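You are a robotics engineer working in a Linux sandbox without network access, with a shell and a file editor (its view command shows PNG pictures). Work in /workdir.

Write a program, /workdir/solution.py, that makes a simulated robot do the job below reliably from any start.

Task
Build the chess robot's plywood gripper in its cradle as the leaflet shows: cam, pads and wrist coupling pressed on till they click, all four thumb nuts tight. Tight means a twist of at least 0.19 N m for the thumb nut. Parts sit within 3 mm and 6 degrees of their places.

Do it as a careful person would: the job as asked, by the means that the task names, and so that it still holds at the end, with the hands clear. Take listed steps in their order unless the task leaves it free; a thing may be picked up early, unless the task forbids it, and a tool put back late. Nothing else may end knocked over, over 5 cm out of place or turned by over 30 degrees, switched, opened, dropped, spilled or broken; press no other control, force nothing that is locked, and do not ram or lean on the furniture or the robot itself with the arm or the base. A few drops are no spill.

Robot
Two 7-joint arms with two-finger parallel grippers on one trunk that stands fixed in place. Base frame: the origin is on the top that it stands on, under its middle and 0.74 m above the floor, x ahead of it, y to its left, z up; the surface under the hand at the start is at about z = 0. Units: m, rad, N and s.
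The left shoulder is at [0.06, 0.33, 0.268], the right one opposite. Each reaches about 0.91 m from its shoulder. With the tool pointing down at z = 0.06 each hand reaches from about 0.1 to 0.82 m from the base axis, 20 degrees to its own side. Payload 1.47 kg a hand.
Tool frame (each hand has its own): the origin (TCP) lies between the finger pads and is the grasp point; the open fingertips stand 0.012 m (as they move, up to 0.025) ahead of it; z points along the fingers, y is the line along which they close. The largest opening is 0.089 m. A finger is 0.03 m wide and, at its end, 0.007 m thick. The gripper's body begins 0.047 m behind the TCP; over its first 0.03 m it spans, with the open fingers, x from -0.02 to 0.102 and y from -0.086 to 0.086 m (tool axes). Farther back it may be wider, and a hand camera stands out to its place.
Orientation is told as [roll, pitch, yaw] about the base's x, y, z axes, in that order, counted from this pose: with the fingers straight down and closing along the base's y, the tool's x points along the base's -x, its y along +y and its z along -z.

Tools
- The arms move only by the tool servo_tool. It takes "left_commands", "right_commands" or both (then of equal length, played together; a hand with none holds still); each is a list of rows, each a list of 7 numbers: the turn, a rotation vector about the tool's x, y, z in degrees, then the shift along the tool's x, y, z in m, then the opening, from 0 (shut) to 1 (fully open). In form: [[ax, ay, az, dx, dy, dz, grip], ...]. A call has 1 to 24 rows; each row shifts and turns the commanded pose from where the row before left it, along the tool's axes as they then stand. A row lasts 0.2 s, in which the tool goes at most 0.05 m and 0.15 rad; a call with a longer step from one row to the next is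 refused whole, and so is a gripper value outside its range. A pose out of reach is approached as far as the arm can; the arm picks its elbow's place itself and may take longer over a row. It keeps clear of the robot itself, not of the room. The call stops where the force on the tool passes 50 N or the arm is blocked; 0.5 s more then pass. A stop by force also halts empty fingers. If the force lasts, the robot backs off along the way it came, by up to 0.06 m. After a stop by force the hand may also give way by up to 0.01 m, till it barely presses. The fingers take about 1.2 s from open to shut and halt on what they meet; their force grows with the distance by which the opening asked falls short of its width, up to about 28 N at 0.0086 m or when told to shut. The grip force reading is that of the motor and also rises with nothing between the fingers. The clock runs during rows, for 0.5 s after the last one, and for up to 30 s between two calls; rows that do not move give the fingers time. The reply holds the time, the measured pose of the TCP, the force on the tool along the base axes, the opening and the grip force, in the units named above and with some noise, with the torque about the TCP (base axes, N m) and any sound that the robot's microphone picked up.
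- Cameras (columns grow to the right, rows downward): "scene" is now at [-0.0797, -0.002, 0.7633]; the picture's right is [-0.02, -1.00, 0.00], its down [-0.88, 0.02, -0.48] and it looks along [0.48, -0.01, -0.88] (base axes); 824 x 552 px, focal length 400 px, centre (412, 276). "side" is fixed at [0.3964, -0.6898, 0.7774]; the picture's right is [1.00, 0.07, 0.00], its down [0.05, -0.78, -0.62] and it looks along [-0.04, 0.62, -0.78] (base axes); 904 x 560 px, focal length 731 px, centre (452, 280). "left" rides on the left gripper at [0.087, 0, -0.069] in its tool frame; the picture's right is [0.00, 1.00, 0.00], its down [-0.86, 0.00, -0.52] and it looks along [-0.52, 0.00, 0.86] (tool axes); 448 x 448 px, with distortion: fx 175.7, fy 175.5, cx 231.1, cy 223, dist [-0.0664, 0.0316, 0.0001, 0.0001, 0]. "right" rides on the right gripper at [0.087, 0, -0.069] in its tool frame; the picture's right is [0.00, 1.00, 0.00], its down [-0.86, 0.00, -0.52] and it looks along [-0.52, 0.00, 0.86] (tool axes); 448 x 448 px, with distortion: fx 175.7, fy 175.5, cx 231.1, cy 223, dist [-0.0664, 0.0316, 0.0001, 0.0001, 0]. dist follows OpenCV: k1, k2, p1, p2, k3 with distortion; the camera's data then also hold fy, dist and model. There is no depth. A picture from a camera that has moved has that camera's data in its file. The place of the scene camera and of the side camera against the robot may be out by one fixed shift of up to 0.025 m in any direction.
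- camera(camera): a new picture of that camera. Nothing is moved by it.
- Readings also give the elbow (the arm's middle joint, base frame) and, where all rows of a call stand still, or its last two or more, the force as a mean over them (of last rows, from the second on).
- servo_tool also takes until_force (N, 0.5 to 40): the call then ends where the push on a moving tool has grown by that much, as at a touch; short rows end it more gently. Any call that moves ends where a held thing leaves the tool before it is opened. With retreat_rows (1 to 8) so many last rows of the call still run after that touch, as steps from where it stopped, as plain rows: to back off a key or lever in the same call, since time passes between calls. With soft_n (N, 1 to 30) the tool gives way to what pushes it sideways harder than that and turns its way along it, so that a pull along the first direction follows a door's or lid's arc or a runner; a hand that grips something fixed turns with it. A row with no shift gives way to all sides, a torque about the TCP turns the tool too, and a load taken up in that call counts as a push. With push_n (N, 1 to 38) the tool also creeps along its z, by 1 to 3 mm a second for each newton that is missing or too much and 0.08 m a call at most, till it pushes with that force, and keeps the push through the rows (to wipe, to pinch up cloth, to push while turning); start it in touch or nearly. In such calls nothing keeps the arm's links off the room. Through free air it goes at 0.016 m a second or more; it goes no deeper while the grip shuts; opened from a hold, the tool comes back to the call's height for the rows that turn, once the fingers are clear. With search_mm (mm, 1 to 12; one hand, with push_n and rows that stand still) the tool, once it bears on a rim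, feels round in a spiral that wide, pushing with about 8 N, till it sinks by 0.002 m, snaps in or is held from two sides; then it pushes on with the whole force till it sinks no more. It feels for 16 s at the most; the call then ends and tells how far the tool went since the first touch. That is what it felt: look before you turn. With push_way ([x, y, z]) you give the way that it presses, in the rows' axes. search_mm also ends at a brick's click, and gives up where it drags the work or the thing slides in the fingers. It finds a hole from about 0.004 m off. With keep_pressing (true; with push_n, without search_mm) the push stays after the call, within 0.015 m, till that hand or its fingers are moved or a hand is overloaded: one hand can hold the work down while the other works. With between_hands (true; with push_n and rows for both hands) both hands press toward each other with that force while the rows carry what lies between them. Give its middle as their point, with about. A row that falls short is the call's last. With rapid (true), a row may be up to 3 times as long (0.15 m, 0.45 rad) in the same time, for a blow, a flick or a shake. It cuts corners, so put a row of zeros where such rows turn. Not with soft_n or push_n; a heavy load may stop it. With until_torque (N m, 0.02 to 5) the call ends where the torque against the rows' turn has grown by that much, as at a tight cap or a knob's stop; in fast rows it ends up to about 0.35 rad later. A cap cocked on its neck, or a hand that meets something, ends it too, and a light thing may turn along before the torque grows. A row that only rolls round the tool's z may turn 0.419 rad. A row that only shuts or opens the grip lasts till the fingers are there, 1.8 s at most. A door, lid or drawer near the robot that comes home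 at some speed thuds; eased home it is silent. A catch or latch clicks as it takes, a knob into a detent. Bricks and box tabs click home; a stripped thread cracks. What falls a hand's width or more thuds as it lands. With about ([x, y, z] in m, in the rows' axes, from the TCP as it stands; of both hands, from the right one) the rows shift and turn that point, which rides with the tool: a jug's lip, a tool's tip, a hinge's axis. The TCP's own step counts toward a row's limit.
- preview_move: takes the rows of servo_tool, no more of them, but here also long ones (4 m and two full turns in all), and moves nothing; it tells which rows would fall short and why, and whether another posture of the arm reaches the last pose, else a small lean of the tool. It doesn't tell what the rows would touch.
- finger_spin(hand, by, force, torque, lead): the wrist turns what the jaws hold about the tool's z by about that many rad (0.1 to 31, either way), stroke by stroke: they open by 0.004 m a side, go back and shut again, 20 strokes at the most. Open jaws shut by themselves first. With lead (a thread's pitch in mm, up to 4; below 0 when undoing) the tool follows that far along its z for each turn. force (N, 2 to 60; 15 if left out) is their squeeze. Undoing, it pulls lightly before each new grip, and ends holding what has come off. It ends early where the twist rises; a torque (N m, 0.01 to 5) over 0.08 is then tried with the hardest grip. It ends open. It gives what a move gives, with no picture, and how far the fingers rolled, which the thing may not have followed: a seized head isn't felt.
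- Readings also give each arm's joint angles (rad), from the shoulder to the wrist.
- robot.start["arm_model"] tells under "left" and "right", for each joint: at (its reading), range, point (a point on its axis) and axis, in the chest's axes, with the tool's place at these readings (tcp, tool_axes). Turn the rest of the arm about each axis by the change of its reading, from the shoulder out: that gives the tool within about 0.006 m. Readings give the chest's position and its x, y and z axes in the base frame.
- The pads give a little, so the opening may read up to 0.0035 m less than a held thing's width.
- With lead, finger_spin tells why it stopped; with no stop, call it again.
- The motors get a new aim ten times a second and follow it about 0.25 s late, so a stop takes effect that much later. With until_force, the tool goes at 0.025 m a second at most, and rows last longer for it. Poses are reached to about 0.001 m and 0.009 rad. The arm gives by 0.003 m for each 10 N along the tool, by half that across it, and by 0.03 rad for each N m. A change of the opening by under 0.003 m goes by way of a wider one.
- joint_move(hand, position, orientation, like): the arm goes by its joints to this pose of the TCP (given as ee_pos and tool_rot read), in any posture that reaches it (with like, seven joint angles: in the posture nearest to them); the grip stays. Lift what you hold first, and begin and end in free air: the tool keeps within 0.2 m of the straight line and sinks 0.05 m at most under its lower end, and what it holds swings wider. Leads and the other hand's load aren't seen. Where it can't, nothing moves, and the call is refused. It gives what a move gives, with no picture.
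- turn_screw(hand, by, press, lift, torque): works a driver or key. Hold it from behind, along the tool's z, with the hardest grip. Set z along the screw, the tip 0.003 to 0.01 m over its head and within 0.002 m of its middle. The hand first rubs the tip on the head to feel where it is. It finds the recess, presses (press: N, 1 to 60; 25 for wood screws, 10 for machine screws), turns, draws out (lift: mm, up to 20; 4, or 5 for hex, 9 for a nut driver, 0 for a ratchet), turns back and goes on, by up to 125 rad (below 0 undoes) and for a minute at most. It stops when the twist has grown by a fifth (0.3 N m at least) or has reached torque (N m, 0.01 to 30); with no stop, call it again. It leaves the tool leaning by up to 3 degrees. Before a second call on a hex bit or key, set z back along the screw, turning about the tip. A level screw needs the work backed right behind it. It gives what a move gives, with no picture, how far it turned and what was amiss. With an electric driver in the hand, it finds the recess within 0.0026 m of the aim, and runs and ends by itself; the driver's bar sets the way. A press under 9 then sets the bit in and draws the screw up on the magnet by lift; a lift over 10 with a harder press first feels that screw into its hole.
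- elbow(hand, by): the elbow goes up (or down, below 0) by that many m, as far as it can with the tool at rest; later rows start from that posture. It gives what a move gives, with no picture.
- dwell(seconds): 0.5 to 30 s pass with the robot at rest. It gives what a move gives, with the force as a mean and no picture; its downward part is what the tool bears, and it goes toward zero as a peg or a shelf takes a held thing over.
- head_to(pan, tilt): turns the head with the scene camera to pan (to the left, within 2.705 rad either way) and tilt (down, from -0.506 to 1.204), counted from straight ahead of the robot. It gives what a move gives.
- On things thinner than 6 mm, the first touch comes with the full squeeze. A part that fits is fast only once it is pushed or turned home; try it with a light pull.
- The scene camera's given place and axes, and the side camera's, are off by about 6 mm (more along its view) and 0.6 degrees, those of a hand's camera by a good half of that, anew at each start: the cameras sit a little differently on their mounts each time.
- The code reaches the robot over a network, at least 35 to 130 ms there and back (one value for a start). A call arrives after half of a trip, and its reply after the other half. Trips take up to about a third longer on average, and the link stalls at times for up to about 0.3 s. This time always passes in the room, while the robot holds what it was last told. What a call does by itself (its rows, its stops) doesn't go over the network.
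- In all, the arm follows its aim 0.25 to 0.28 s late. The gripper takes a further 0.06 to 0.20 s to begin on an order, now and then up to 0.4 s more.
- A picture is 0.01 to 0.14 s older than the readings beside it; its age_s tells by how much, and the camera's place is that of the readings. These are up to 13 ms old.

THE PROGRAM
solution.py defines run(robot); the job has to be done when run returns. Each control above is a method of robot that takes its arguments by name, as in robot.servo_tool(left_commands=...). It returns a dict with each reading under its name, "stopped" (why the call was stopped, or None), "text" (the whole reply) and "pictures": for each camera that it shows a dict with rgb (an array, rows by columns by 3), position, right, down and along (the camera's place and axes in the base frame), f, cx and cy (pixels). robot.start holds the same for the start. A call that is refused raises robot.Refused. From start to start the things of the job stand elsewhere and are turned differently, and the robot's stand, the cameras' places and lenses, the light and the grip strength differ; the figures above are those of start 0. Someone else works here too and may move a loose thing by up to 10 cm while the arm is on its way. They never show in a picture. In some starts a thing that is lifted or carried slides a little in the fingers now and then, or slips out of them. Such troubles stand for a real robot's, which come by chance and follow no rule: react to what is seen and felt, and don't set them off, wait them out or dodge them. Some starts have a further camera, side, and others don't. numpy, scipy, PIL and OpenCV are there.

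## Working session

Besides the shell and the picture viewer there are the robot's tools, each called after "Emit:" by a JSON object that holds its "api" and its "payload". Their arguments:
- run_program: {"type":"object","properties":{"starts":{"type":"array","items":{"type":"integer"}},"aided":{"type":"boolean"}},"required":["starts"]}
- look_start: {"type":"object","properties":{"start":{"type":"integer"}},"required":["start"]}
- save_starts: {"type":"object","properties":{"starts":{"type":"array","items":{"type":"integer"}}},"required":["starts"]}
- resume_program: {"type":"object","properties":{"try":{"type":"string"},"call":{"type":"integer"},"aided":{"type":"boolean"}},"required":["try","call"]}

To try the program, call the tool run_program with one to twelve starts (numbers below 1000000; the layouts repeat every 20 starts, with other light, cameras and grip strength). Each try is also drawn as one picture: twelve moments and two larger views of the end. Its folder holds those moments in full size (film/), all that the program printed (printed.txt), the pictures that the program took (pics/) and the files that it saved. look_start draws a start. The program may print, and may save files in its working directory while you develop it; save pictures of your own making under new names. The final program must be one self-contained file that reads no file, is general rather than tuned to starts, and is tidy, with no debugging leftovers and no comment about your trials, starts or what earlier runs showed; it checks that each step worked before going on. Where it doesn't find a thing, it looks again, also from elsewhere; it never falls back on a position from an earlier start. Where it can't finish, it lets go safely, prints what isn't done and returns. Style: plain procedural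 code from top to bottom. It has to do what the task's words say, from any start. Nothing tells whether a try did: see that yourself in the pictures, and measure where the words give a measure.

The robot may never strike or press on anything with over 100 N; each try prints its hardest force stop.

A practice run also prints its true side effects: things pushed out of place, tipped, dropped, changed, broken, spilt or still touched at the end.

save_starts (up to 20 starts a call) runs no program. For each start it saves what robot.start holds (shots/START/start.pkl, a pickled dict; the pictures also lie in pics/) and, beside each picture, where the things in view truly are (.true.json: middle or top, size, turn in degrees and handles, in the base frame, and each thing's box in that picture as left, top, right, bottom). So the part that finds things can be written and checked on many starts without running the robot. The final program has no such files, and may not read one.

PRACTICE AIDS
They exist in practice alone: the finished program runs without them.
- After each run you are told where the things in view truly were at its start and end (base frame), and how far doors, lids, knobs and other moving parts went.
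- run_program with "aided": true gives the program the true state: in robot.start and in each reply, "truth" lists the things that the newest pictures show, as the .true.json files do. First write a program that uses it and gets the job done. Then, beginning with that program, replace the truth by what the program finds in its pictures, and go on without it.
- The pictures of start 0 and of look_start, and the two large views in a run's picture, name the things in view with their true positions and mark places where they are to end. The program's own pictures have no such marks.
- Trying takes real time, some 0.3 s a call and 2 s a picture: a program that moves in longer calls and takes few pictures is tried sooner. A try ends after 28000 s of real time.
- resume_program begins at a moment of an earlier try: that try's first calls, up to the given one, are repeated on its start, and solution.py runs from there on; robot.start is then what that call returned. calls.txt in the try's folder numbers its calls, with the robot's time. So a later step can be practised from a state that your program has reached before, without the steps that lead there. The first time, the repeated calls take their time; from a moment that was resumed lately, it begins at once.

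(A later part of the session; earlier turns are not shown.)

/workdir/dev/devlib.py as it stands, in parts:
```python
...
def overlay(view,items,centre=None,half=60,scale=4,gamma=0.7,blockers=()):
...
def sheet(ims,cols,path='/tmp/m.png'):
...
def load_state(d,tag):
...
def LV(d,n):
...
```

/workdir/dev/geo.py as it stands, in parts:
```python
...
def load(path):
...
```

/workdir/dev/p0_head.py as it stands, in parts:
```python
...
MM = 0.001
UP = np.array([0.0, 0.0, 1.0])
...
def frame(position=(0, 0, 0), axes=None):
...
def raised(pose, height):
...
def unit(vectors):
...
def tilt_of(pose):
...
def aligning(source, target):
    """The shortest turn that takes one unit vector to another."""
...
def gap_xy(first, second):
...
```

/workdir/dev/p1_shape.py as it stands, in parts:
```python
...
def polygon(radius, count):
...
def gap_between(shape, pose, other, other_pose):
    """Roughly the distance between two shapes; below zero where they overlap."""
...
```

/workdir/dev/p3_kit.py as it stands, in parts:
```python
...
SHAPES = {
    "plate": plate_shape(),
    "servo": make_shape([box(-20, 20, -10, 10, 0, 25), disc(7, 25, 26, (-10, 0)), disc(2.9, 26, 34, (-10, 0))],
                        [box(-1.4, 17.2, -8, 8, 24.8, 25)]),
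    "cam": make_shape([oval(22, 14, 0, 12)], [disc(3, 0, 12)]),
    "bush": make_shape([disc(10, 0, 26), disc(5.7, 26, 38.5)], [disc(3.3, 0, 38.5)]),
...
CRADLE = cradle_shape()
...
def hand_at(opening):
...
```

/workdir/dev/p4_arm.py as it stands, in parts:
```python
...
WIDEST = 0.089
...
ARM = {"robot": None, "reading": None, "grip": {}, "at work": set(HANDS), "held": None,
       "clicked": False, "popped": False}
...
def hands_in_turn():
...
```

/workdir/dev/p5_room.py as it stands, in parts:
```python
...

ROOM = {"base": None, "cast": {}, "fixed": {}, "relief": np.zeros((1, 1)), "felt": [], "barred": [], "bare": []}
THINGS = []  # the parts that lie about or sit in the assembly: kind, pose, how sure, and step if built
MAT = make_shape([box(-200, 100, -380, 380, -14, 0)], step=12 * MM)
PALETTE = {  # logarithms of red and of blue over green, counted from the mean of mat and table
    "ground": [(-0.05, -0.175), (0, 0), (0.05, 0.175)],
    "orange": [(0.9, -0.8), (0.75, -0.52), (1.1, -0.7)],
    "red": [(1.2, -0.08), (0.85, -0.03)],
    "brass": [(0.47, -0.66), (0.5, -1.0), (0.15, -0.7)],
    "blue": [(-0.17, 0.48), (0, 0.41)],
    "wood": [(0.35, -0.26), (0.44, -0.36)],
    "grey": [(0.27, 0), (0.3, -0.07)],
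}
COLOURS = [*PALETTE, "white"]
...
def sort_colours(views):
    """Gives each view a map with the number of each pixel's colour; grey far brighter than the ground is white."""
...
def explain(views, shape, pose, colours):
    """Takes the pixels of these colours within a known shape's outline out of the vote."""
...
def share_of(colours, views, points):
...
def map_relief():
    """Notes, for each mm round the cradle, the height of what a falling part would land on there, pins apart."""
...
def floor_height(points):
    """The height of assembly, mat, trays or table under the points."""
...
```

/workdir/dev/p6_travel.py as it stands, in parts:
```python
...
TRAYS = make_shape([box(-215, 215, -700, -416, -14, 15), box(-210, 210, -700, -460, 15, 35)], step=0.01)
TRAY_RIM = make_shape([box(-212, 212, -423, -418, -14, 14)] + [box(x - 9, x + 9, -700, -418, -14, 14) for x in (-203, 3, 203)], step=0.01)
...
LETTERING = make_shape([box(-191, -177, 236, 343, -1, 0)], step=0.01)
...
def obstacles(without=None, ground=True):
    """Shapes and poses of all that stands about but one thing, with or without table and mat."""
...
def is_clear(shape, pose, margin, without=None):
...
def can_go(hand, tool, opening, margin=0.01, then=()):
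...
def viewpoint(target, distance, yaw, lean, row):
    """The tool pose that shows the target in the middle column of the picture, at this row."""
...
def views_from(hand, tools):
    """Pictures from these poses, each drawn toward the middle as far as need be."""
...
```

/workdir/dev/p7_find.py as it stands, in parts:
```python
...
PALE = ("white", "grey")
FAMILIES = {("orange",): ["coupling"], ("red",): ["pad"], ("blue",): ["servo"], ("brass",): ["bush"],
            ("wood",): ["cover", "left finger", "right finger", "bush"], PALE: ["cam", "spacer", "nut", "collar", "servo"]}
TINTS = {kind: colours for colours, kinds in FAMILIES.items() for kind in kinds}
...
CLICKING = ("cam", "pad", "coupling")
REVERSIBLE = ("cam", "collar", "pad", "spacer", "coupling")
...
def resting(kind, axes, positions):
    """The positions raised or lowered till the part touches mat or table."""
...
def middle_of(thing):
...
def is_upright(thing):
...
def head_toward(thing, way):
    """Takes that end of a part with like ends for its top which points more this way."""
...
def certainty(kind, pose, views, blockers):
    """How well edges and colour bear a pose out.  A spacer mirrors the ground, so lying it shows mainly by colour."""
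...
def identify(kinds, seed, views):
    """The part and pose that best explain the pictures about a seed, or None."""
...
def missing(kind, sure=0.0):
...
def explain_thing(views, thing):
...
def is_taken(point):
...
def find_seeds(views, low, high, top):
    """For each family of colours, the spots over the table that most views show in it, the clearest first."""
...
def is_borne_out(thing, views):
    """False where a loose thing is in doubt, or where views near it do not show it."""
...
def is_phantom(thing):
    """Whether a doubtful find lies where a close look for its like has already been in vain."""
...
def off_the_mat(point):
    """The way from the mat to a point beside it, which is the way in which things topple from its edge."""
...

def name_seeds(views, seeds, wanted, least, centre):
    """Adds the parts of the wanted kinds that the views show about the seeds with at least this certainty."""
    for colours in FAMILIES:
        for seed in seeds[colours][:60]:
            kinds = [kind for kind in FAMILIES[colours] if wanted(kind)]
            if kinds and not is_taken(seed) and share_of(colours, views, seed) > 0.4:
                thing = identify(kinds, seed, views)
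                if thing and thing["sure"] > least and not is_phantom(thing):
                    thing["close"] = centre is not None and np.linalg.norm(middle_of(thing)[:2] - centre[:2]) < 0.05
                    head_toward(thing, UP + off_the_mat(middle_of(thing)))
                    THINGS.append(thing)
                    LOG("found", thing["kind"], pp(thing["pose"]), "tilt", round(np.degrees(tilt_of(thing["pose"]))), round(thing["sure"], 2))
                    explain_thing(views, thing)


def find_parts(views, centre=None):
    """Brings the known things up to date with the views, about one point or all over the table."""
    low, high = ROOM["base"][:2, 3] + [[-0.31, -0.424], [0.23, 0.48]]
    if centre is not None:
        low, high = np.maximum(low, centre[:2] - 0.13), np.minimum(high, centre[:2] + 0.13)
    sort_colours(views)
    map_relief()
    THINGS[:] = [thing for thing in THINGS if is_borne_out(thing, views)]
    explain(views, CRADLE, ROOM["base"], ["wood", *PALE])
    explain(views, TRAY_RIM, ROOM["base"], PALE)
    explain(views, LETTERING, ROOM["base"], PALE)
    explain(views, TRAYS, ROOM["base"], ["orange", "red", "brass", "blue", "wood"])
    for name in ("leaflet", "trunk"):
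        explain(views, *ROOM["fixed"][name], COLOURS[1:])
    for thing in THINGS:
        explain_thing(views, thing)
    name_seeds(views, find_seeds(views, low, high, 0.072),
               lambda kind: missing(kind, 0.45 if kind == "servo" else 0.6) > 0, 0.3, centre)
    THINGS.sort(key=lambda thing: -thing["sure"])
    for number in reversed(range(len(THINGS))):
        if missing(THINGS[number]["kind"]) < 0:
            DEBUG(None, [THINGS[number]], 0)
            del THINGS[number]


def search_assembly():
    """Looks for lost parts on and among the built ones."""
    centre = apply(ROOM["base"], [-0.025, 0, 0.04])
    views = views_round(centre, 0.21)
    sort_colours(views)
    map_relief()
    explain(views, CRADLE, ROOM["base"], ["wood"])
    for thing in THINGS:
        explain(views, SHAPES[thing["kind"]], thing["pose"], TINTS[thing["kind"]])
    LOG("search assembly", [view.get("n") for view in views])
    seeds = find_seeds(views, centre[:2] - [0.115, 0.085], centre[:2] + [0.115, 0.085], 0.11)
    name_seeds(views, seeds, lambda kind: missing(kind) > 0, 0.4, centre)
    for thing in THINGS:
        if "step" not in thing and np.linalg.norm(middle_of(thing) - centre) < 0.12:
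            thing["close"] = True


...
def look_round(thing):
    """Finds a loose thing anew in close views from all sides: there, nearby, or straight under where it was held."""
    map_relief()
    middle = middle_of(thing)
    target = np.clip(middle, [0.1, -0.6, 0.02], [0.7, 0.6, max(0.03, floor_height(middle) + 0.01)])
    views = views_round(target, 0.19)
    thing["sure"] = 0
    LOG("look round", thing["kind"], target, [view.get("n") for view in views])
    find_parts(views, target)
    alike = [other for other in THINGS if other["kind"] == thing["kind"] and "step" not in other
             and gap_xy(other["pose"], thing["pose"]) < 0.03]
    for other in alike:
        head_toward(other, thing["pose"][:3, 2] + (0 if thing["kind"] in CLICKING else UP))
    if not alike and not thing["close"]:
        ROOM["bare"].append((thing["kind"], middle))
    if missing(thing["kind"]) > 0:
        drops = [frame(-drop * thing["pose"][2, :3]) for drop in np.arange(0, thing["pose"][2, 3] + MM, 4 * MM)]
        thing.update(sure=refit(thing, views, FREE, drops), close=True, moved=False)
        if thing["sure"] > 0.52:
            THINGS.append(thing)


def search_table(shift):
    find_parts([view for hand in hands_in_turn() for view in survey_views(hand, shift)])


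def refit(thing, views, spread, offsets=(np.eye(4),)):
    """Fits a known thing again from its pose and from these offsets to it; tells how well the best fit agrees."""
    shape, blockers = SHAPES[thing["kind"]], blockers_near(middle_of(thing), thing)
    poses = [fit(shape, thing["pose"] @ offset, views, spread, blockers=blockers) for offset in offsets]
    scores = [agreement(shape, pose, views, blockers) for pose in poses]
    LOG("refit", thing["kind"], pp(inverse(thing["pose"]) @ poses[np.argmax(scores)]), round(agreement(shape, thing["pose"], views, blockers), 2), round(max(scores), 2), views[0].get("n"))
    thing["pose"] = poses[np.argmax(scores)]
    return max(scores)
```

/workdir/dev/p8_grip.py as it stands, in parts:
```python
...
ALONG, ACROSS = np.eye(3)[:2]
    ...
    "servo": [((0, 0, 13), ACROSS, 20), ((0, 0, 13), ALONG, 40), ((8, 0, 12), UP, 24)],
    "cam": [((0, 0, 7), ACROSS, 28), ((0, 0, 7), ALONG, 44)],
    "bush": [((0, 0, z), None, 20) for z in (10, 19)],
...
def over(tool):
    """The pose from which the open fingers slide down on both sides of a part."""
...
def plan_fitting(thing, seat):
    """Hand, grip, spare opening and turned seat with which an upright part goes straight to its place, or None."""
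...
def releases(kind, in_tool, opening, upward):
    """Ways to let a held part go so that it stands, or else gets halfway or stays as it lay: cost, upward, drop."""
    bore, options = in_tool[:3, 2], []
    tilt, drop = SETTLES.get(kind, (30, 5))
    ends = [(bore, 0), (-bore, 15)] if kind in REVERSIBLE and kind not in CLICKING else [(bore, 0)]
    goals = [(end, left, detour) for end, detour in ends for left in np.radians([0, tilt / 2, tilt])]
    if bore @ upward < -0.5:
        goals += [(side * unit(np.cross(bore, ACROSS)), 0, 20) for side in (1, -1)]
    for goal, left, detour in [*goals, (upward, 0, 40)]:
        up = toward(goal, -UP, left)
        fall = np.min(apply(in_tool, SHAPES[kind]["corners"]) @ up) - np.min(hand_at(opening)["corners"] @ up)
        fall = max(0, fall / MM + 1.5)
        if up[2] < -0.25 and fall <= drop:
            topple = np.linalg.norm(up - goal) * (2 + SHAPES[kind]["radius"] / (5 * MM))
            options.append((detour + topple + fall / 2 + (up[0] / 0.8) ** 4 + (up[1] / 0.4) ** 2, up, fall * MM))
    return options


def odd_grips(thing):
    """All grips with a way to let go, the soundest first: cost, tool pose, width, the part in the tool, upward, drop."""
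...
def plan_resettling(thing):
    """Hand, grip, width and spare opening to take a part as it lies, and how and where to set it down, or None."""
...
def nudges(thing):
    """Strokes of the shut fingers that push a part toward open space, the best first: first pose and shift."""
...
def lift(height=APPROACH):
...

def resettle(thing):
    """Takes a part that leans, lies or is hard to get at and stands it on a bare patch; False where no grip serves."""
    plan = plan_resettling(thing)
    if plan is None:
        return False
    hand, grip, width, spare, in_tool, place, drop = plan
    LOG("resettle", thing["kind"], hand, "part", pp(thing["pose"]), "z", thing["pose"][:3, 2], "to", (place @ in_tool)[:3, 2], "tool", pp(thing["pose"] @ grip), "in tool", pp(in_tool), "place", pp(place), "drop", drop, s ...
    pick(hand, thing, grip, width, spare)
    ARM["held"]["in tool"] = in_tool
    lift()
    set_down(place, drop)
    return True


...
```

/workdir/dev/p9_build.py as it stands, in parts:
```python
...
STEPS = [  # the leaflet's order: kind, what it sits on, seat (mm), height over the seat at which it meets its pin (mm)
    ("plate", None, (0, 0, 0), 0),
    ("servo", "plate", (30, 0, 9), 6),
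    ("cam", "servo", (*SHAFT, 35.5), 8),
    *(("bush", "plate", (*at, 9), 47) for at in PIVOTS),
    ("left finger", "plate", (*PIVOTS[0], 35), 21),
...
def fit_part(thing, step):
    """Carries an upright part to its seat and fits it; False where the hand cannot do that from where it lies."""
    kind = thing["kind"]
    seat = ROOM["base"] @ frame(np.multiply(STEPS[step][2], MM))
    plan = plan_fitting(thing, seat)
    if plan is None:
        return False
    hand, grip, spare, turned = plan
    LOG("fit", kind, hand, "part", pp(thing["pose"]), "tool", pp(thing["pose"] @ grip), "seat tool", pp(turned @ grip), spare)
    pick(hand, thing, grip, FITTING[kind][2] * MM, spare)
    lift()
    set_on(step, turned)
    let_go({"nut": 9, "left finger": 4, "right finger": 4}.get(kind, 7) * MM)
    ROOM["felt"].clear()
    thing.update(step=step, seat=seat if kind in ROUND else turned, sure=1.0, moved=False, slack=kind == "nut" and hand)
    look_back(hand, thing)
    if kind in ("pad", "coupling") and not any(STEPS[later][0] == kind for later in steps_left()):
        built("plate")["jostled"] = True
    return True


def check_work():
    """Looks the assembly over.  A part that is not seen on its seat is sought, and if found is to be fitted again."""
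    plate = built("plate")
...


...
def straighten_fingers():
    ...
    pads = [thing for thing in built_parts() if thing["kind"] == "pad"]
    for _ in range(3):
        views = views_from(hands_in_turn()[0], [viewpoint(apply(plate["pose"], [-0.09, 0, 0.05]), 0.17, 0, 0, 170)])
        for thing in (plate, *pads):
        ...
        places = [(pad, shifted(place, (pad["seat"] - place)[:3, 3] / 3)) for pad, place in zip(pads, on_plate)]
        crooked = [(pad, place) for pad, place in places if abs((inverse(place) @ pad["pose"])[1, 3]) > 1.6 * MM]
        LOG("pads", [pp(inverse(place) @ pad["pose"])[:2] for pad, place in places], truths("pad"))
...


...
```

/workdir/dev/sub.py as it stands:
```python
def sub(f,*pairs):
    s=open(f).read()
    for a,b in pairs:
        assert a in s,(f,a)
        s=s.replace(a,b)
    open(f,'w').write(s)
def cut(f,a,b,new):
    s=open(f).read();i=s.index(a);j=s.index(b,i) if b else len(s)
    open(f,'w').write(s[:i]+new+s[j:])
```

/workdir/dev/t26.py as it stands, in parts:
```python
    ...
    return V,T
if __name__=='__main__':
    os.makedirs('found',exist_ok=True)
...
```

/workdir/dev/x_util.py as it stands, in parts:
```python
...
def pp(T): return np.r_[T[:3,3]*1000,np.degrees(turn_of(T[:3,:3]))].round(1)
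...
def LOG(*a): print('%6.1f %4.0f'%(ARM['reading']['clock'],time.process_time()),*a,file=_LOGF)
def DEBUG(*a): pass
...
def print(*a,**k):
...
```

```bash
cd /workdir/dev; mkdir -p old4; cp p[0-9]*.py x_util.py old4/; python3 - <<'E'
from sub import sub,cut
cut('p7_find.py','def name_seeds(','def search_table(','''def name_seeds(views, seeds, wanted, least, centre):
    """Adds the parts of the wanted kinds that the views show about the seeds with at least this certainty."""
    for colours in FAMILIES:
        for seed in seeds[colours][:60]:
            kinds = [kind for kind in FAMILIES[colours] if wanted(kind, seed)]
            if kinds and share_of(colours, views, seed) > 0.4:
                thing = identify(kinds, seed, views)
                if thing and thing["sure"] > least and not is_phantom(thing):
                    thing["close"] = centre is not None and np.linalg.norm(middle_of(thing)[:2] - centre[:2]) < 0.05
                    head_toward(thing, UP + off_the_mat(middle_of(thing)))
                    THINGS.append(thing)
                    LOG("found", thing["kind"], pp(thing["pose"]), "tilt", round(np.degrees(tilt_of(thing["pose"]))), round(thing["sure"], 2))
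                    explain_thing(views, thing)


def search_assembly(views, centre):
    """Looks for lost parts on and among the built ones."""
    sort_colours(views)
    explain(views, CRADLE, ROOM["base"], ["wood"])
    for thing in THINGS:
        explain(views, SHAPES[thing["kind"]], thing["pose"], TINTS[thing["kind"]])
    LOG("search assembly", [view.get("n") for view in views])
    low, high = ROOM["base"][:2, 3] + [[-0.14, -0.085], [0.09, 0.085]]
    name_seeds(views, find_seeds(views, low, high, 0.11), lambda kind, _: missing(kind) > 0, 0.4, centre)


def find_parts(views, centre=None):
    """Brings the known things up to date with the views, about one point or all over the table."""
    low, high = ROOM["base"][:2, 3] + [[-0.31, -0.424], [0.23, 0.48]]
    if centre is not None:
        low, high = np.maximum(low, centre[:2] - 0.13), np.minimum(high, centre[:2] + 0.13)
    sort_colours(views)
    map_relief()
    THINGS[:] = [thing for thing in THINGS if is_borne_out(thing, views)]
    explain(views, CRADLE, ROOM["base"], ["wood", *PALE])
    explain(views, TRAY_RIM, ROOM["base"], PALE)
    explain(views, LETTERING, ROOM["base"], PALE)
    explain(views, TRAYS, ROOM["base"], ["orange", "red", "brass", "blue", "wood"])
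    for name in ("leaflet", "trunk"):
        explain(views, *ROOM["fixed"][name], COLOURS[1:])
    for thing in THINGS:
        explain_thing(views, thing)
    name_seeds(views, find_seeds(views, low, high, 0.072),
               lambda kind, seed: missing(kind, 0.45 if kind == "servo" else 0.6) > 0 and not is_taken(seed), 0.3, centre)
    THINGS.sort(key=lambda thing: -thing["sure"])
    for number in reversed(range(len(THINGS))):
        if missing(THINGS[number]["kind"]) < 0:
            DEBUG(None, [THINGS[number]], 0)
            del THINGS[number]
    if centre is not None and gap_xy(frame(centre), ROOM["base"]) < 0.13 and any(missing(kind) > 0 for kind in SHAPES):
        search_assembly(views, centre)


def views_round(target, distance):
    """Pictures of a point from all sides, by the hand that gets more of them and from farther off if need be."""
    for distance in (distance, distance + 0.05, distance + 0.1):
        tools = [viewpoint(target, distance, np.radians(yaw), np.radians(lean), row)
                 for yaw, lean, row in ((0, -12, 200), (75, -12, 200), (145, 0, 130), (215, -12, 200), (290, -12, 200))]
        counts = {hand: sum(can_go(hand, tool, WIDEST) for tool in tools) for hand in hands_in_turn()}
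        if max(counts.values()) >= 2:
            break
    return views_from(max(counts, key=counts.get), tools)


def look_round(thing):
    """Finds a loose thing anew in close views from all sides of where it was last known to be."""
    map_relief()
    middle = middle_of(thing)
    target = np.clip(middle, [0.1, -0.6, 0.02], [0.7, 0.6, max(0.03, floor_height(middle) + 0.01)])
    THINGS[:] = [other for other in THINGS if other is not thing]
    views = views_round(target, 0.19)
    LOG("look round", thing["kind"], target, [view.get("n") for view in views])
    find_parts(views, target)
    alike = [other for other in THINGS if other["kind"] == thing["kind"] and "step" not in other
             and gap_xy(other["pose"], thing["pose"]) < 0.03]
    for other in alike:
        head_toward(other, thing["pose"][:3, 2] + (0 if thing["kind"] in CLICKING else UP))
    if not alike and not thing["close"]:
        ROOM["bare"].append((thing["kind"], middle))


''')
E
cat > t70.py <<'E'
from devlib import *
import devlib,re,sys,time
for s in sys.argv[1:]:
    d='034_start'+s;L=open(f'../runs/{d}/log.txt').read().split('\n');rnd=None;landed=None
    for l in L:
        m=re.search(r'round (\d+) calls',l)
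        if m: rnd=int(m[1])
        if 'LANDED' in l: landed=l[l.index('['):][:200]
        if 'look round' in l and landed:
            ns=eval(l[l.rindex('['):]);o=load_state(d,'%03d'%rnd);V=[LV(d,n) for n in ns]
            if ARM['held']:
                th=[t for t in THINGS if t is ARM['held']['thing']][0]
            else: th=[t for t in THINGS if t.get('moved') and 'step' not in t][0]
            tg=np.array([float(x) for x in l[l.index('[')+1:l.index(']')].split()])
            THINGS[:]=[t for t in THINGS if t is not th]
            print(d,rnd,th['kind'],landed);t0=time.time()
            find_parts(V,tg);print('   missing',{k:missing(k) for k in SHAPES if missing(k)},round(time.time()-t0),'s');landed=None
E
export OMP_NUM_THREADS=1; python t70.py 100 109 > /tmp/a.txt 2>&1 & python t70.py 107 108 112 > /tmp/b.txt 2>&1; wait; cat /tmp/a.txt /tmp/b.txt | sed 's/  */ /g'
```

```text
034_start100 2 servo [('servo motor', [474.0, -54.0, 42.0], -96.0, 35)]
found servo [474.7 -41.1 34.1 74.9 -2.3 -4.1] tilt 75 0.49
 missing {} 2 s
034_start100 10 bush [('pivot bush', [395.0, -82.0, 32.0], 13.0, 90), ('pivot bush', [455.0, 165.0, 33.0], -146.0, 0)]
found bush [389.9 -63.7 32.9 89.5 10.7 10.7] tilt 90 0.58
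 missing {} 1 s
034_start100 19 collar [('collar', [400.0, 0.0, 66.0], -145.0, 0), ('collar', [454.0, -12.0, 66.0], 50.0, 3)]
search assembly [89, 90, 91, 92, 93]
found collar [454.4 -13. 61.5 -0. -0. 0.2] tilt 0 0.7
 missing {} 2 s
034_start100 27 spacer [('spacer', [516.0, -103.0, 39.0], 42.0, 0), ('spacer', [196.0, -260.0, 6.0], -96.0, 90), ('spacer', [334.0, -295.0, 39.0], 91.0, 0), ('spacer', [344.0, -86.0, 20.0], -8.0, 90)]
found spacer [ 340.2 -111.7 20.8 -89.8 6.2 -6.2] tilt 90 0.72
 missing {} 1 s
034_start100 40 nut [('thumb nut', [474.0, -379.0, 21.0], -131.0, 0)]
search assembly [151, 152, 153, 154, 155]
found nut [366.6 1.3 78. -0. -0. -0.1] tilt 0 0.75
 missing {} 2 s
034_start100 46 nut [('thumb nut', [465.0, -70.0, 84.0], -140.0, 0)]
search assembly [166, 167, 168, 169, 170]
found nut [366.7 1.8 78. -0. -0. -0. ] tilt 0 0.75
found nut [ 432.9 6.9 91. -144.5 107.4 0. ] tilt 180 0.66
 missing {} 4 s
034_start109 14 collar [('collar', [365.0, 2.0, 66.0], 92.0, 0), ('collar', [372.0, 177.0, 19.0], -14.0, 180)]
search assembly [73, 74, 75, 76, 77]
found collar [364.8 2.5 61. 0. 0. -0.2] tilt 0 0.71
 missing {} 1 s
034_start107 7 cam [('oval cam', [439.0, 83.0, 28.0], 120.0, 90)]
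found right finger [410.7 107.8 14. 0. 0. 5.5] tilt 0 0.84
found cam [433.9 79.2 27.8 -76.8 50.7 -42.4] tilt 89 0.71
 missing {} 2 s
034_start107 20 collar [('collar', [469.0, 324.0, 19.0], -109.0, 0), ('collar', [401.0, 1.0, 66.0], 58.0, 0)]
search assembly [94, 95, 96, 97, 98]
found collar [402. 0.1 61. -0. 0. -0.2] tilt 0 0.68
 missing {} 2 s
034_start108 6 bush [('pivot bush', [359.0, 407.0, 19.0], 155.0, 0), ('pivot bush', [401.0, -1.0, 42.0], 62.0, 0)]
search assembly [52, 53, 54, 55, 56]
found bush [401.3 -2. 23. -0. -0. -0.1] tilt 0 0.59
 missing {} 2 s
034_start108 9 bush [('pivot bush', [342.0, 24.0, 23.0], -97.0, 90), ('pivot bush', [400.0, -1.0, 42.0], 52.0, 0)]
found bush [361.6 19.5 23.9 65.6 -74.7 -74.7] tilt 90 0.58
 missing {} 1 s
034_start108 18 pad [('grip pad', [456.0, -59.0, 30.0], -143.0, 0), ('grip pad', [210.0, 97.0, 8.0], -70.0, 90)]
found pad [454.1 -64.2 30.3 29.4 72.8 133.8] tilt 59 0.56
 missing {} 3 s
034_start108 41 spacer [('spacer', [459.0, 22.0, 112.0], -42.0, 18), ('spacer', [397.0, -359.0, 39.0], -150.0, 0), ('spacer', [260.0, -350.0, 39.0], 82.0, 0), ('spacer', [371.0, 174.0, 39.0], -111.0, 0)]
search assembly [187, 188, 189, 190, 191]
found spacer [404.4 29. 29.8 69.5 69. 69. ] tilt 90 0.43
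 missing {} 8 s
034_start112 11 cam [('oval cam', [416.0, -28.0, 41.0], -108.0, 44)]
search assembly [67, 68, 69, 70, 71]
found cam [419.6 -27.6 37.3 11.8 -44.2 -24.1] tilt 45 0.74
 missing {} 3 s
```

```bash
cd /workdir/dev; cat > t71.py <<'E'
from devlib import *
import devlib,re,sys,time
def cases(s):
    d='034_start'+s;L=open(f'../runs/{d}/log.txt').read().split('\n');rnd=None;landed=None
    for l in L:
        m=re.search(r'==== step (\d+) .* round (\d+) calls',l)
        if m: step,rnd=int(m[1]),int(m[2])
        if 'LANDED' in l: landed=l[l.index('['):][:200]
        if 'look round' in l and landed:
            ns=eval(l[l.rindex('['):]);o=load_state(d,'%03d'%rnd);V=[LV(d,n) for n in ns]
            th=[t for t in THINGS if t is ARM['held']['thing']][0];ARM['held']=None
            tg=np.array([float(x) for x in l[l.index('[')+1:l.index(']')].split()])
            THINGS[:]=[t for t in THINGS if t is not th];old=[id(t) for t in THINGS]
            find_parts(V,tg);landed=None
            yield rnd,step,[t for t in THINGS if id(t) not in old],V
if __name__=='__main__':
  devlib.LOG=lambda *a:None
  for s in sys.argv[1:]:
    for rnd,step,new,V in cases(s):
        for t in new:
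            t0=time.time();seat=ROOM['base']@frame(np.multiply(STEPS[step][2],MM))
            f=is_upright(t) and t['kind']==STEPS[step][0] and plan_fitting(t,seat) is not None
            r=plan_resettling(t) is not None
            print(s,rnd,t['kind'],pp(t['pose'])[:3],'fit',f,'resettle',r,'grips',len(odd_grips(t)),'nudges',len(nudges(t)),round(time.time()-t0),'s',flush=True)
E
export OMP_NUM_THREADS=1; python t71.py 100 109 > /tmp/a.txt 2>&1 & python t71.py 107 108 112 > /tmp/b.txt 2>&1; wait; cat /tmp/a.txt /tmp/b.txt | sed 's/  */ /g'
```

```text
100 2 servo [474.7 -41.1 34.1] fit False resettle True grips 297 nudges 0 4 s
100 10 bush [389.9 -63.7 32.9] fit False resettle True grips 272 nudges 528 5 s
100 19 collar [454.4 -13. 61.5] fit True resettle True grips 1361 nudges 960 16 s
100 27 spacer [ 340.2 -111.7 20.8] fit False resettle True grips 45 nudges 240 3 s
100 40 nut [366.6 1.3 78. ] fit True resettle True grips 2601 nudges 864 19 s
100 46 nut [366.7 1.8 78. ] fit True resettle True grips 2619 nudges 864 19 s
100 46 nut [432.9 6.9 91. ] fit False resettle True grips 779 nudges 672 11 s
109 14 collar [364.8 2.5 61. ] fit True resettle True grips 1404 nudges 816 20 s
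107 7 right finger [410.7 107.8 14. ] fit False resettle True grips 612 nudges 432 6 s
107 7 cam [433.9 79.2 27.8] fit False resettle False grips 201 nudges 192 11 s
107 20 collar [402. 0.1 61. ] fit True resettle True grips 1481 nudges 0 19 s
108 6 bush [401.3 -2. 23. ] fit True resettle True grips 1330 nudges 0 11 s
108 9 bush [361.6 19.5 23.9] fit False resettle True grips 110 nudges 192 4 s
108 18 pad [454.1 -64.2 30.3] fit False resettle True grips 354 nudges 288 9 s
108 41 spacer [404.4 29. 29.8] fit False resettle True grips 45 nudges 528 6 s
112 11 cam [419.6 -27.6 37.3] fit False resettle False grips 217 nudges 0 12 s
```

```bash
cd /workdir/dev; cat > t72.py <<'E'
from t71 import *
devlib.LOG=lambda *a:None
for s,want in (('112',11),('107',7)):
  for rnd,step,new,V in cases(s):
    if rnd!=want: continue
    t=new[-1];G=odd_grips(t);rows=[]
    for cost,tool,width,in_tool,up,drop in G:
        sh=hand_at(width+7*MM);gs=[(gap_between(sh,raised(tool,2*MM),*o),i) for i,o in enumerate(obstacles(t))]
        own=gap_between(sh,tool,SHAPES[t['kind']],t['pose'])
        rows.append((round(min(gs)[0]*1000,1),round(own*1000,1),round(cost,1),round(width*1000),min(gs)[1],is_clear(sh,over(tool),2*MM),pp(tool)))
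    print(s,t['pose'][:3,:3]);print(list(ROOM['fixed']),[x['kind'] for x in THINGS][:5])
    for r in sorted(rows,key=lambda r:-min(r[0],r[1]))[:8]: print(r)
    sheet([overlay(v,[(SHAPES[t['kind']],t['pose'])],half=60,scale=2.5) for v in V],5,f'/tmp/m{s}.png')
    break
a,b=cv2.imread('/tmp/m112.png'),cv2.imread('/tmp/m107.png');cv2.imwrite('/tmp/m.png',np.vstack([a,b]))
E
OMP_NUM_THREADS=1 python t72.py | sed 's/  */ /g'
```

```text
112 [[ 0.6396 0.2919 -0.7111]
 [-0.4402 0.8975 -0.0275]
 [ 0.6302 0.3306 0.7025]]
['trunk', 'walls', 'leaflet', 'table', 'mat', 'cradle', 'trays', 'pegs'] ['plate', 'servo', 'coupling', 'right finger', 'pad']
(np.float64(-3.2), np.float64(3.5), np.float64(7.8), 28, 8, True, array([ 423.5, -36.7, 58.5, -21.9, -163. , -31.2]))
(np.float64(-3.2), np.float64(3.5), np.float64(7.8), 28, 8, True, array([ 423.5, -36.7, 58.5, -156.2, 21. , 17.7]))
(np.float64(-3.3), np.float64(2.4), np.float64(13.1), 44, 8, False, array([ 413.6, -15.8, 61.2, 53.8, -127.9, 52.3]))
(np.float64(-3.4), np.float64(2.6), np.float64(7.5), 44, 8, False, array([411.5, -18.5, 61.8, 143.4, 80.5, 35.2]))
(np.float64(-3.4), np.float64(2.6), np.float64(7.5), 44, 8, False, array([411.5, -18.5, 61.8, -75.9, 135.3, -16.4]))
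(np.float64(-3.5), np.float64(3.5), np.float64(7.3), 28, 8, True, array([ 417.8, -35.4, 60.1, -21.9, -163. , -31.2]))
(np.float64(-3.5), np.float64(3.5), np.float64(7.3), 28, 8, True, array([ 417.8, -35.4, 60.1, -156.2, 21. , 17.7]))
(np.float64(-3.5), np.float64(3.5), np.float64(7.4), 28, 8, True, array([ 420.2, -35.9, 59.4, -21.9, -163. , -31.2]))
107 [[ 0.4912 -0.0442 0.8699]
 [-0.8638 0.1033 0.493 ]
 [-0.1117 -0.9937 0.0126]]
['trunk', 'walls', 'leaflet', 'table', 'mat', 'cradle', 'trays', 'pegs'] ['plate', 'servo', 'pad', 'pad', 'left finger']
(np.float64(-0.8), np.float64(3.5), np.float64(44.1), 44, 13, True, array([439.8, 80.1, 46.6, 169.4, 47. , -38.6]))
(np.float64(-0.9), np.float64(3.5), np.float64(7.7), 44, 13, True, array([ 445.5, 83.5, 45.7, -169.8, -46.3, 26.4]))
(np.float64(-0.9), np.float64(3.5), np.float64(43.2), 44, 13, True, array([ 445.5, 83.5, 45.7, 42.9, -157.1, -3. ]))
(np.float64(-1.0), np.float64(3.5), np.float64(8.9), 44, 13, True, array([ 445.2, 83.2, 46.8, 40. , -142. , 2.8]))
(np.float64(-1.0), np.float64(3.5), np.float64(8.9), 44, 13, True, array([445.2, 83.2, 46.8, 164.4, 46.3, -49.8]))
(np.float64(-1.0), np.float64(3.5), np.float64(45.1), 44, 13, True, array([ 436.9, 78.4, 46.8, -155.8, -38.5, -42.2]))
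(np.float64(-1.1), np.float64(3.5), np.float64(10.3), 44, 13, True, array([ 442.1, 81.4, 46.7, 40. , -142. , 2.8]))
(np.float64(-1.1), np.float64(3.5), np.float64(10.3), 44, 13, True, array([442.1, 81.4, 46.7, 164.4, 46.3, -49.8]))
```

View /tmp/m.png

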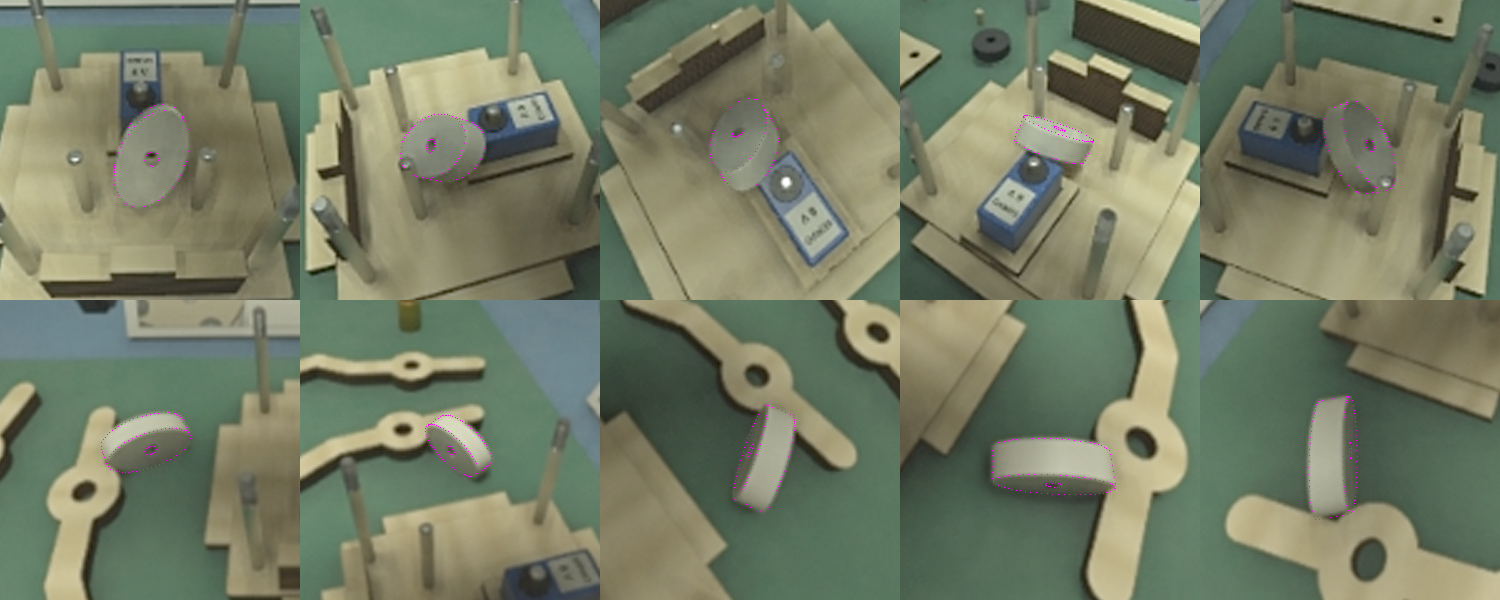

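```bash
cd /workdir/dev; python3 - <<'E'
from sub import sub,cut
sub('p8_grip.py',('''    "cam": [((0, 0, 7), ACROSS, 28), ((0, 0, 7), ALONG, 44)],''','''    "cam": [((0, 0, 7), ACROSS, 28), ((0, 0, 7), ALONG, 44)] + [((x, y, 6), UP, 12) for x, y in polygon(1, 8) * [17, 9]],'''))
sub('p7_find.py',('''    THINGS[:] = [other for other in THINGS if other is not thing]
''','''    lost_before = missing(thing["kind"])
    THINGS[:] = [other for other in THINGS if other is not thing]
'''),('''        ROOM["bare"].append((thing["kind"], middle))
''','''        ROOM["bare"].append((thing["kind"], middle))
    if missing(thing["kind"]) > lost_before:
        search_table(0.0)
'''))
sub('p9_build.py',('''        search_assembly()
        if missing''','''        check_work()
        if missing'''))
E
cat > t73.py <<'E'
import glob,re,pickle,os
import numpy as np
for d in sorted(glob.glob('/workdir/runs/029_*')+glob.glob('/workdir/runs/03[24]_*'),key=lambda d:int(d.rpartition('start')[2])%20):
    s=int(d.rpartition('start')[2]);first={};last={}
    fs=sorted(glob.glob(d+'/v*.pkl'))
    for f in fs[:42]:
        for t in pickle.load(open(f,'rb')).get('truth') or []:
            if t['name'].split()[-1] in('collar','spacer','cam','pad','coupling') and t['tilt']>5: first[(t['name'].split()[-1],tuple(np.round(t['centre'][:2],2)))]=(t['tilt'],t['centre'])
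    for l in open(d+'/log.txt'):
        if ' truth [' in l:
            for n,c,y,tl in re.findall(r"\('([a-z ]+)', \[([^\]]*)\], ([-\d.]+), (\d+)\)",l):
                c=np.array(eval(c))
                if c[2]>44 and n.split()[-1] in('collar','spacer','cam','pad'): last[(n.split()[-1],tuple(np.round(c[:2]/20)))]=int(tl)
    print(s%20,os.path.basename(d),'start:',[(k[0],v[0],np.round(np.array(v[1])*1000).astype(int).tolist()) for k,v in first.items()],'| END inverted:',[k[0] for k,v in last.items() if v>90])
E
python3 t73.py
```

```text
0 029_start40 start: [('spacer', 90, [196, -260, 6])] | END inverted: ['spacer']
0 034_start100 start: [('spacer', 90, [196, -260, 6])] | END inverted: ['spacer']
1 029_start41 start: [] | END inverted: []
1 034_start61 start: [] | END inverted: []
2 029_start42 start: [('collar', 90, [207, 68, 9]), ('spacer', 56, [343, -427, 24]), ('cam', 37, [210, 325, 13])] | END inverted: []
2 034_start62 start: [('collar', 90, [207, 68, 9]), ('spacer', 56, [343, -426, 24]), ('cam', 37, [210, 325, 13])] | END inverted: []
3 029_start43 start: [('collar', 90, [530, 197, 9]), ('spacer', 90, [197, -406, 6])] | END inverted: []
3 032_start63 start: [('collar', 90, [530, 197, 9]), ('spacer', 90, [197, -406, 6])] | END inverted: ['spacer']
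4 029_start44 start: [] | END inverted: []
4 032_start64 start: [] | END inverted: []
5 029_start45 start: [('collar', 90, [209, -1, 9]), ('spacer', 90, [196, -305, 6])] | END inverted: ['spacer']
5 034_start65 start: [('collar', 90, [209, 0, 9]), ('spacer', 90, [196, -305, 6])] | END inverted: []
6 029_start46 start: [] | END inverted: []
6 034_start66 start: [] | END inverted: []
7 029_start47 start: [('pad', 180, [190, 231, 7])] | END inverted: []
7 034_start107 start: [('pad', 180, [190, 231, 7])] | END inverted: []
8 029_start48 start: [('pad', 90, [210, 97, 8])] | END inverted: []
8 034_start108 start: [('pad', 90, [210, 97, 8])] | END inverted: []
9 029_start49 start: [('collar', 180, [266, 389, 5]), ('spacer', 90, [271, -403, 20]), ('cam', 37, [216, 297, 18])] | END inverted: ['collar', 'spacer']
9 034_start109 start: [('collar', 180, [266, 389, 5]), ('spacer', 90, [271, -403, 20]), ('cam', 37, [216, 297, 18])] | END inverted: ['collar']
10 032_start50 start: [('collar', 180, [445, 390, 5]), ('spacer', 90, [196, -208, 6])] | END inverted: ['collar', 'spacer']
11 032_start51 start: [] | END inverted: []
12 032_start52 start: [] | END inverted: []
12 034_start112 start: [] | END inverted: []
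13 032_start53 start: [] | END inverted: []
13 034_start73 start: [] | END inverted: []
14 032_start54 start: [('collar', 90, [158, 216, 9])] | END inverted: []
14 034_start74 start: [('collar', 90, [158, 216, 9])] | END inverted: []
15 032_start55 start: [] | END inverted: []
16 032_start56 start: [] | END inverted: []
16 034_start76 start: [] | END inverted: []
17 032_start57 start: [] | END inverted: []
18 032_start58 start: [] | END inverted: []
19 032_start59 start: [] | END inverted: []
```

```bash
cd /workdir/dev
python3 - <<'E'
from sub import sub,cut
sub('p8_grip.py',('[(bore, 0), (-bore, 15)]','[(bore, 0), (-bore, 60)]'))
E
cat > t74.py <<'E'
from devlib import *
import devlib,re,sys,time
devlib.LOG=lambda *a:None
for d in sys.argv[1:]:
    L=open(f'../runs/{d}/log.txt').read().split('\n');done=set()
    for l in L:
        m=re.search(r'==== step (\d+) .* round (\d+) calls',l)
        if m: rnd=int(m[2])
        m=re.search(r'resettle (spacer|collar|cam|coupling|pad) \w+ part \[ *([-\d.]+) +([-\d.]+)',l)
        if m and abs(float(re.search(r' z \[([^\]]*)\]',l)[1].split()[2]))<0.9:
            load_state(d,'%03d'%rnd);ARM['held']=None;ROOM.setdefault('relief',np.zeros((1,1)));ROOM.setdefault('bare',[]);ROOM.setdefault('barred',[]);map_relief()
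            t=min((t for t in THINGS if t['kind']==m[1]),key=lambda t:np.linalg.norm(t['pose'][:2,3]*1000-[float(m[2]),float(m[3])]))
            out=[];t0=time.time()
            for k in range(5):
                out.append(f"{pp(t['pose'])[:2]} z{t['pose'][:3,2].round(2)}")
                if abs(t['pose'][2,2])>0.85: break
                p=plan_resettling(t)
                if p is None: out.append('NONE');break
                pose=p[5]@p[4];out.append(p[0])
                if abs(pose[2,2])<0.5: pose[:3,:3]=aligning(pose[:3,2],unit(pose[:3,2]*[1,1,0]))@pose[:3,:3];pose[:3,3]=resting(t['kind'],pose[:3,:3],pose[:3,3])
                t['pose']=pose
            print(d,m[1],*out,round(time.time()-t0),'s',flush=True)
E
export OMP_NUM_THREADS=1; python t74.py 034_start100 034_start65 034_start62 034_start74 > /tmp/a.txt 2>&1 & python t74.py 032_start63 032_start50 029_start49 029_start45 > /tmp/b.txt 2>&1; wait; cat /tmp/a.txt /tmp/b.txt | sed 's/  */ /g'
```

```text
034_start100 spacer [ 340.2 -111.7] z[0.14 0.99 0. ] left [395.2 174.8] z[-1. -0. 0.] right [ 390.9 -305.2] z[-0. 0. 1.] 3 s
034_start100 spacer [ 219.8 -263.5] z[-1. 0.09 0. ] left [395.2 174.8] z[-1. -0. 0.] right [ 390.9 -305.2] z[-0. 0. 1.] 2 s
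034_start65 collar [211.9 0.6] z[-0.96 -0.28 -0.01] left [371.8 177. ] z[-0.43 -0.25 0.87] 2 s
034_start65 spacer [ 220.1 -306.1] z[-1. 0.03 -0. ] left [394.3 175.9] z[-1. 0. -0.] right [ 269.5 -204. ] z[ 0. -0. 1.] 3 s
034_start65 spacer [400.9 194.3] z[-0.86 -0.51 0. ] left [369.8 175.9] z[ 0. -0. 1.] 1 s
034_start62 cam [214.5 325.3] z[-0.58 -0. 0.82] right [ 433.7 -324.4] z[-0.22 0.13 0.97] 2 s
034_start62 collar [212.7 67.8] z[-1. 0.03 -0.01] left [373.3 176.9] z[-0.22 -0.13 0.97] 3 s
034_start62 spacer [ 343.9 -407. ] z[-0.01 -0.81 0.59] right [ 292.3 -223.7] z[-0. -0. 1.] 3 s
034_start74 collar [161.7 217.8] z[-0.91 -0.42 -0. ] right [ 242.6 -229.9] z[-0.5 -0.87 0. ] left [321.8 226.7] z[-0.22 -0.13 0.97] 23 s
034_start74 collar [ 243.3 -227.6] z[-0.5 -0.87 -0. ] left [321.8 226.7] z[-0.22 -0.13 0.97] 11 s
032_start63 collar [524.1 218.8] z[ 0.99 -0.12 0. ] left [373.9 161.1] z[-0.5 -0.87 0. ] left [432.2 158.2] z[-0.13 -0.22 0.97] 11 s
032_start63 collar [373.7 163.1] z[-0.45 -0.9 0. ] left [432.2 158.2] z[-0.13 -0.22 0.97] 7 s
032_start63 spacer [ 221.5 -404. ] z[-1. -0.05 -0. ] right [ 291.7 -187.3] z[-0. 1. 0.] right [ 279.3 -204. ] z[ 0.5 0.87 -0. ] right [ 291.5 -182.8] z[-0. 0. 1.] 5 s
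032_start50 spacer [ 220.6 -204.8] z[-0.99 -0.12 0. ] left [396.1 176.7] z[-1. -0. 0.] right [ 331.9 -243.4] z[-0. 0. 1.] 3 s
029_start49 cam [220.7 296.8] z[-0.6 -0.01 0.8 ] right [ 332.4 -202.3] z[ 0. -0.26 0.97] 5 s
029_start49 spacer [ 269.7 -378. ] z[ 0.07 -1. -0. ] right [ 332.4 -223.9] z[0. 0. 1.] 4 s
029_start49 coupling [ 213.4 -180.2] z[-0.5 0.01 0.86] 0 s
029_start49 coupling [ 151.1 -136.2] z[-0.91 -0.42 0. ] right [ 373.6 -225.9] z[-0.13 0.22 0.97] 2 s
029_start49 coupling [ 151.1 -135. ] z[-0.5 -0.87 0. ] left [381.4 176.1] z[-1. -0. 0.] right [ 372.4 -223.9] z[0. 0. 1.] 14 s
029_start49 coupling [385.1 176.9] z[-1. -0. 0.] right [ 372.4 -223.9] z[0. 0. 1.] 2 s
029_start45 collar [214.2 0.6] z[-0.96 -0.27 -0. ] left [372.8 176.6] z[-0.22 -0.13 0.97] 3 s
029_start45 spacer [ 221. -306.1] z[-1. 0.04 -0. ] left [396.3 176. ] z[-1. -0. -0.] right [ 292.1 -204. ] z[ 0. -0. 1.] 6 s
```

```bash
cd /workdir/dev; python3 - <<'E'
from sub import sub,cut
sub('p8_grip.py',('[(bore, 0), (-bore, 60)] if kind in REVERSIBLE and kind not in CLICKING else [(bore, 0)]',
 '[(bore, 0)]\n    if kind in REVERSIBLE and kind not in CLICKING:\n        ends.append((-bore, 60 if ROOM["moves"] < 4 else 15))'),
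 ('''    ARM["held"]["in tool"] = in_tool
    lift()
''','''    ARM["held"]["in tool"] = in_tool
    ROOM["moves"] += 1
    lift()
'''))
sub('p5_room.py',('''ROOM = {"base": None, "cast": {}, "fixed": {}, "relief": np.zeros((1, 1)), "felt": [], "barred": [], "bare": []}
''','''ROOM = {
    "base": None,  # the base plate's pose
    "cast": {},  # each camera's colour cast
    "fixed": {},  # the furniture: shape and pose by name
    "relief": np.zeros((1, 1)),  # the assembly's heights
    "felt": [],  # unseen things that the fingers have met
    "barred": [],  # poses that a hand did not get to
    "bare": [],  # places where a part was sought in vain
    "moves": 0,  # how often parts were set down since one was last fitted
}
'''))
sub('p9_build.py',('''    ROOM["felt"].clear()
    thing.update(step''','''    ROOM.update(felt=[], moves=0)
    thing.update(step'''),
('''    for _ in range(3):
        views = views_from(hands_in_turn()[0], [viewpoint(apply''','''    for limit in (1.6 * MM, 1.6 * MM, 2.2 * MM, 2.2 * MM):
        views = views_from(hands_in_turn()[0], [viewpoint(apply'''),('[1, 3]) > 1.6 * MM]','[1, 3]) > limit]'))
cut('p7_find.py','    alike = [other for other in THINGS if other["kind"] == thing["kind"] and "step" not in other\n','    if missing(thing["kind"]) > lost_before','''    alike = [other for other in THINGS if other["kind"] == thing["kind"] and "step" not in other]
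    same = min(alike, key=lambda other: gap_xy(frame(middle_of(other)), frame(middle)), default=None)
    if same and gap_xy(frame(middle_of(same)), frame(middle)) < 0.04:
        toppled = (middle_of(same) - thing["pose"][:3, 3]) * [1, 1, 0] / 0.05
        head_toward(same, thing["pose"][:3, 2] + toppled + (0 if thing["kind"] in CLICKING else 2 * UP))
    elif not thing["close"]:
        ROOM["bare"].append((thing["kind"], middle))
''')
import re
s=open('x_util.py').read()
s=re.sub(r"DROPS=\{.*\}\.get","DROPS={118:[1,4,6,8,15,17],119:[2,5,9,13,16,20],104:[3,7,10,14,18,-20]}.get",s)
open('x_util.py','w').write(s)
sub('p7_find.py',('views[0].get("n"))','[view.get("n") for view in views[:1]])'))
E
sed -n '/^def look_round/,/^def search_table/p' p7_find.py; export OMP_NUM_THREADS=1; cat > t75.py <<'E'
from t71 import *
devlib.LOG=lambda *a:None
for s,want in (('112',11),('107',7)):
  for rnd,step,new,V in cases(s):
    if rnd!=want: continue
    ROOM['moves']=0;t=new[-1];p=plan_resettling(t);print(s,p and (p[0],pp(t['pose']@p[1]),p[2],p[3],(p[5]@p[4])[:3,2]));break
E
python t75.py
```

```text
def look_round(thing):
    """Finds a loose thing anew in close views from all sides of where it was last known to be."""
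    map_relief()
    middle = middle_of(thing)
    target = np.clip(middle, [0.1, -0.6, 0.02], [0.7, 0.6, max(0.03, floor_height(middle) + 0.01)])
    lost_before = missing(thing["kind"])
    THINGS[:] = [other for other in THINGS if other is not thing]
    views = views_round(target, 0.19)
    LOG("look round", thing["kind"], target, [view.get("n") for view in views])
    find_parts(views, target)
    alike = [other for other in THINGS if other["kind"] == thing["kind"] and "step" not in other]
    same = min(alike, key=lambda other: gap_xy(frame(middle_of(other)), frame(middle)), default=None)
    if same and gap_xy(frame(middle_of(same)), frame(middle)) < 0.04:
        toppled = (middle_of(same) - thing["pose"][:3, 3]) * [1, 1, 0] / 0.05
        head_toward(same, thing["pose"][:3, 2] + toppled + (0 if thing["kind"] in CLICKING else 2 * UP))
    elif not thing["close"]:
        ROOM["bare"].append((thing["kind"], middle))
    if missing(thing["kind"]) > lost_before:
        search_table(0.0)


def search_table(shift):
112 None
107 ('right', array([444.1,  73.3,  45.7,  90.6, 155.5,   0. ]), 0.012, 0.016, array([-0.9601, -0.2798,  0.    ]))
```

```bash
cd /workdir/dev; export OMP_NUM_THREADS=1; sed -i "s/(('112',11),('107',7))/(('112',11),)/; s/t=new\[-1\];G/ROOM['moves']=0;t=new[-1];G/; /^a,b=/d" t72.py; python t72.py | sed 's/  */ /g; s/np.float64//g'
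```

```text
112 [[ 0.6396 0.2919 -0.7111]
 [-0.4402 0.8975 -0.0275]
 [ 0.6302 0.3306 0.7025]]
['trunk', 'walls', 'leaflet', 'table', 'mat', 'cradle', 'trays', 'pegs'] ['plate', 'servo', 'coupling', 'right finger', 'pad']
((-0.8), (-1.9), (48.7), 12, 9, True, array([430.7, -36.4, 71.2, 109.7, -98.8, 18.7]))
((-1.9), (-2.0), (47.1), 12, 9, True, array([ 425.7, -42.3, 66.1, 116.7, -108.7, 3.4]))
((-1.9), (-2.0), (47.1), 12, 9, True, array([425.7, -42.3, 66.1, 119.1, 127.9, -31.5]))
((-0.1), (-2.0), (49.0), 12, 8, True, array([426.4, -41. , 69.2, 113.1, 123.5, -38.5]))
((-2.1), (1.6), (48.1), 12, 9, True, array([436.6, -40.4, 72. , 111. , -99.7, -10.1]))
((-2.1), (1.6), (48.1), 12, 9, True, array([ 436.6, -40.4, 72. , -111.2, -123.8, 45.5]))
((-2.3), (-2.3), (48.3), 12, 9, True, array([426.1, -38.7, 68.2, 113.1, 123.5, -38.5]))
((-1.1), (-2.3), (49.8), 12, 9, True, array([426.3, -37.8, 69.3, 109.7, -98.8, 18.7]))
```

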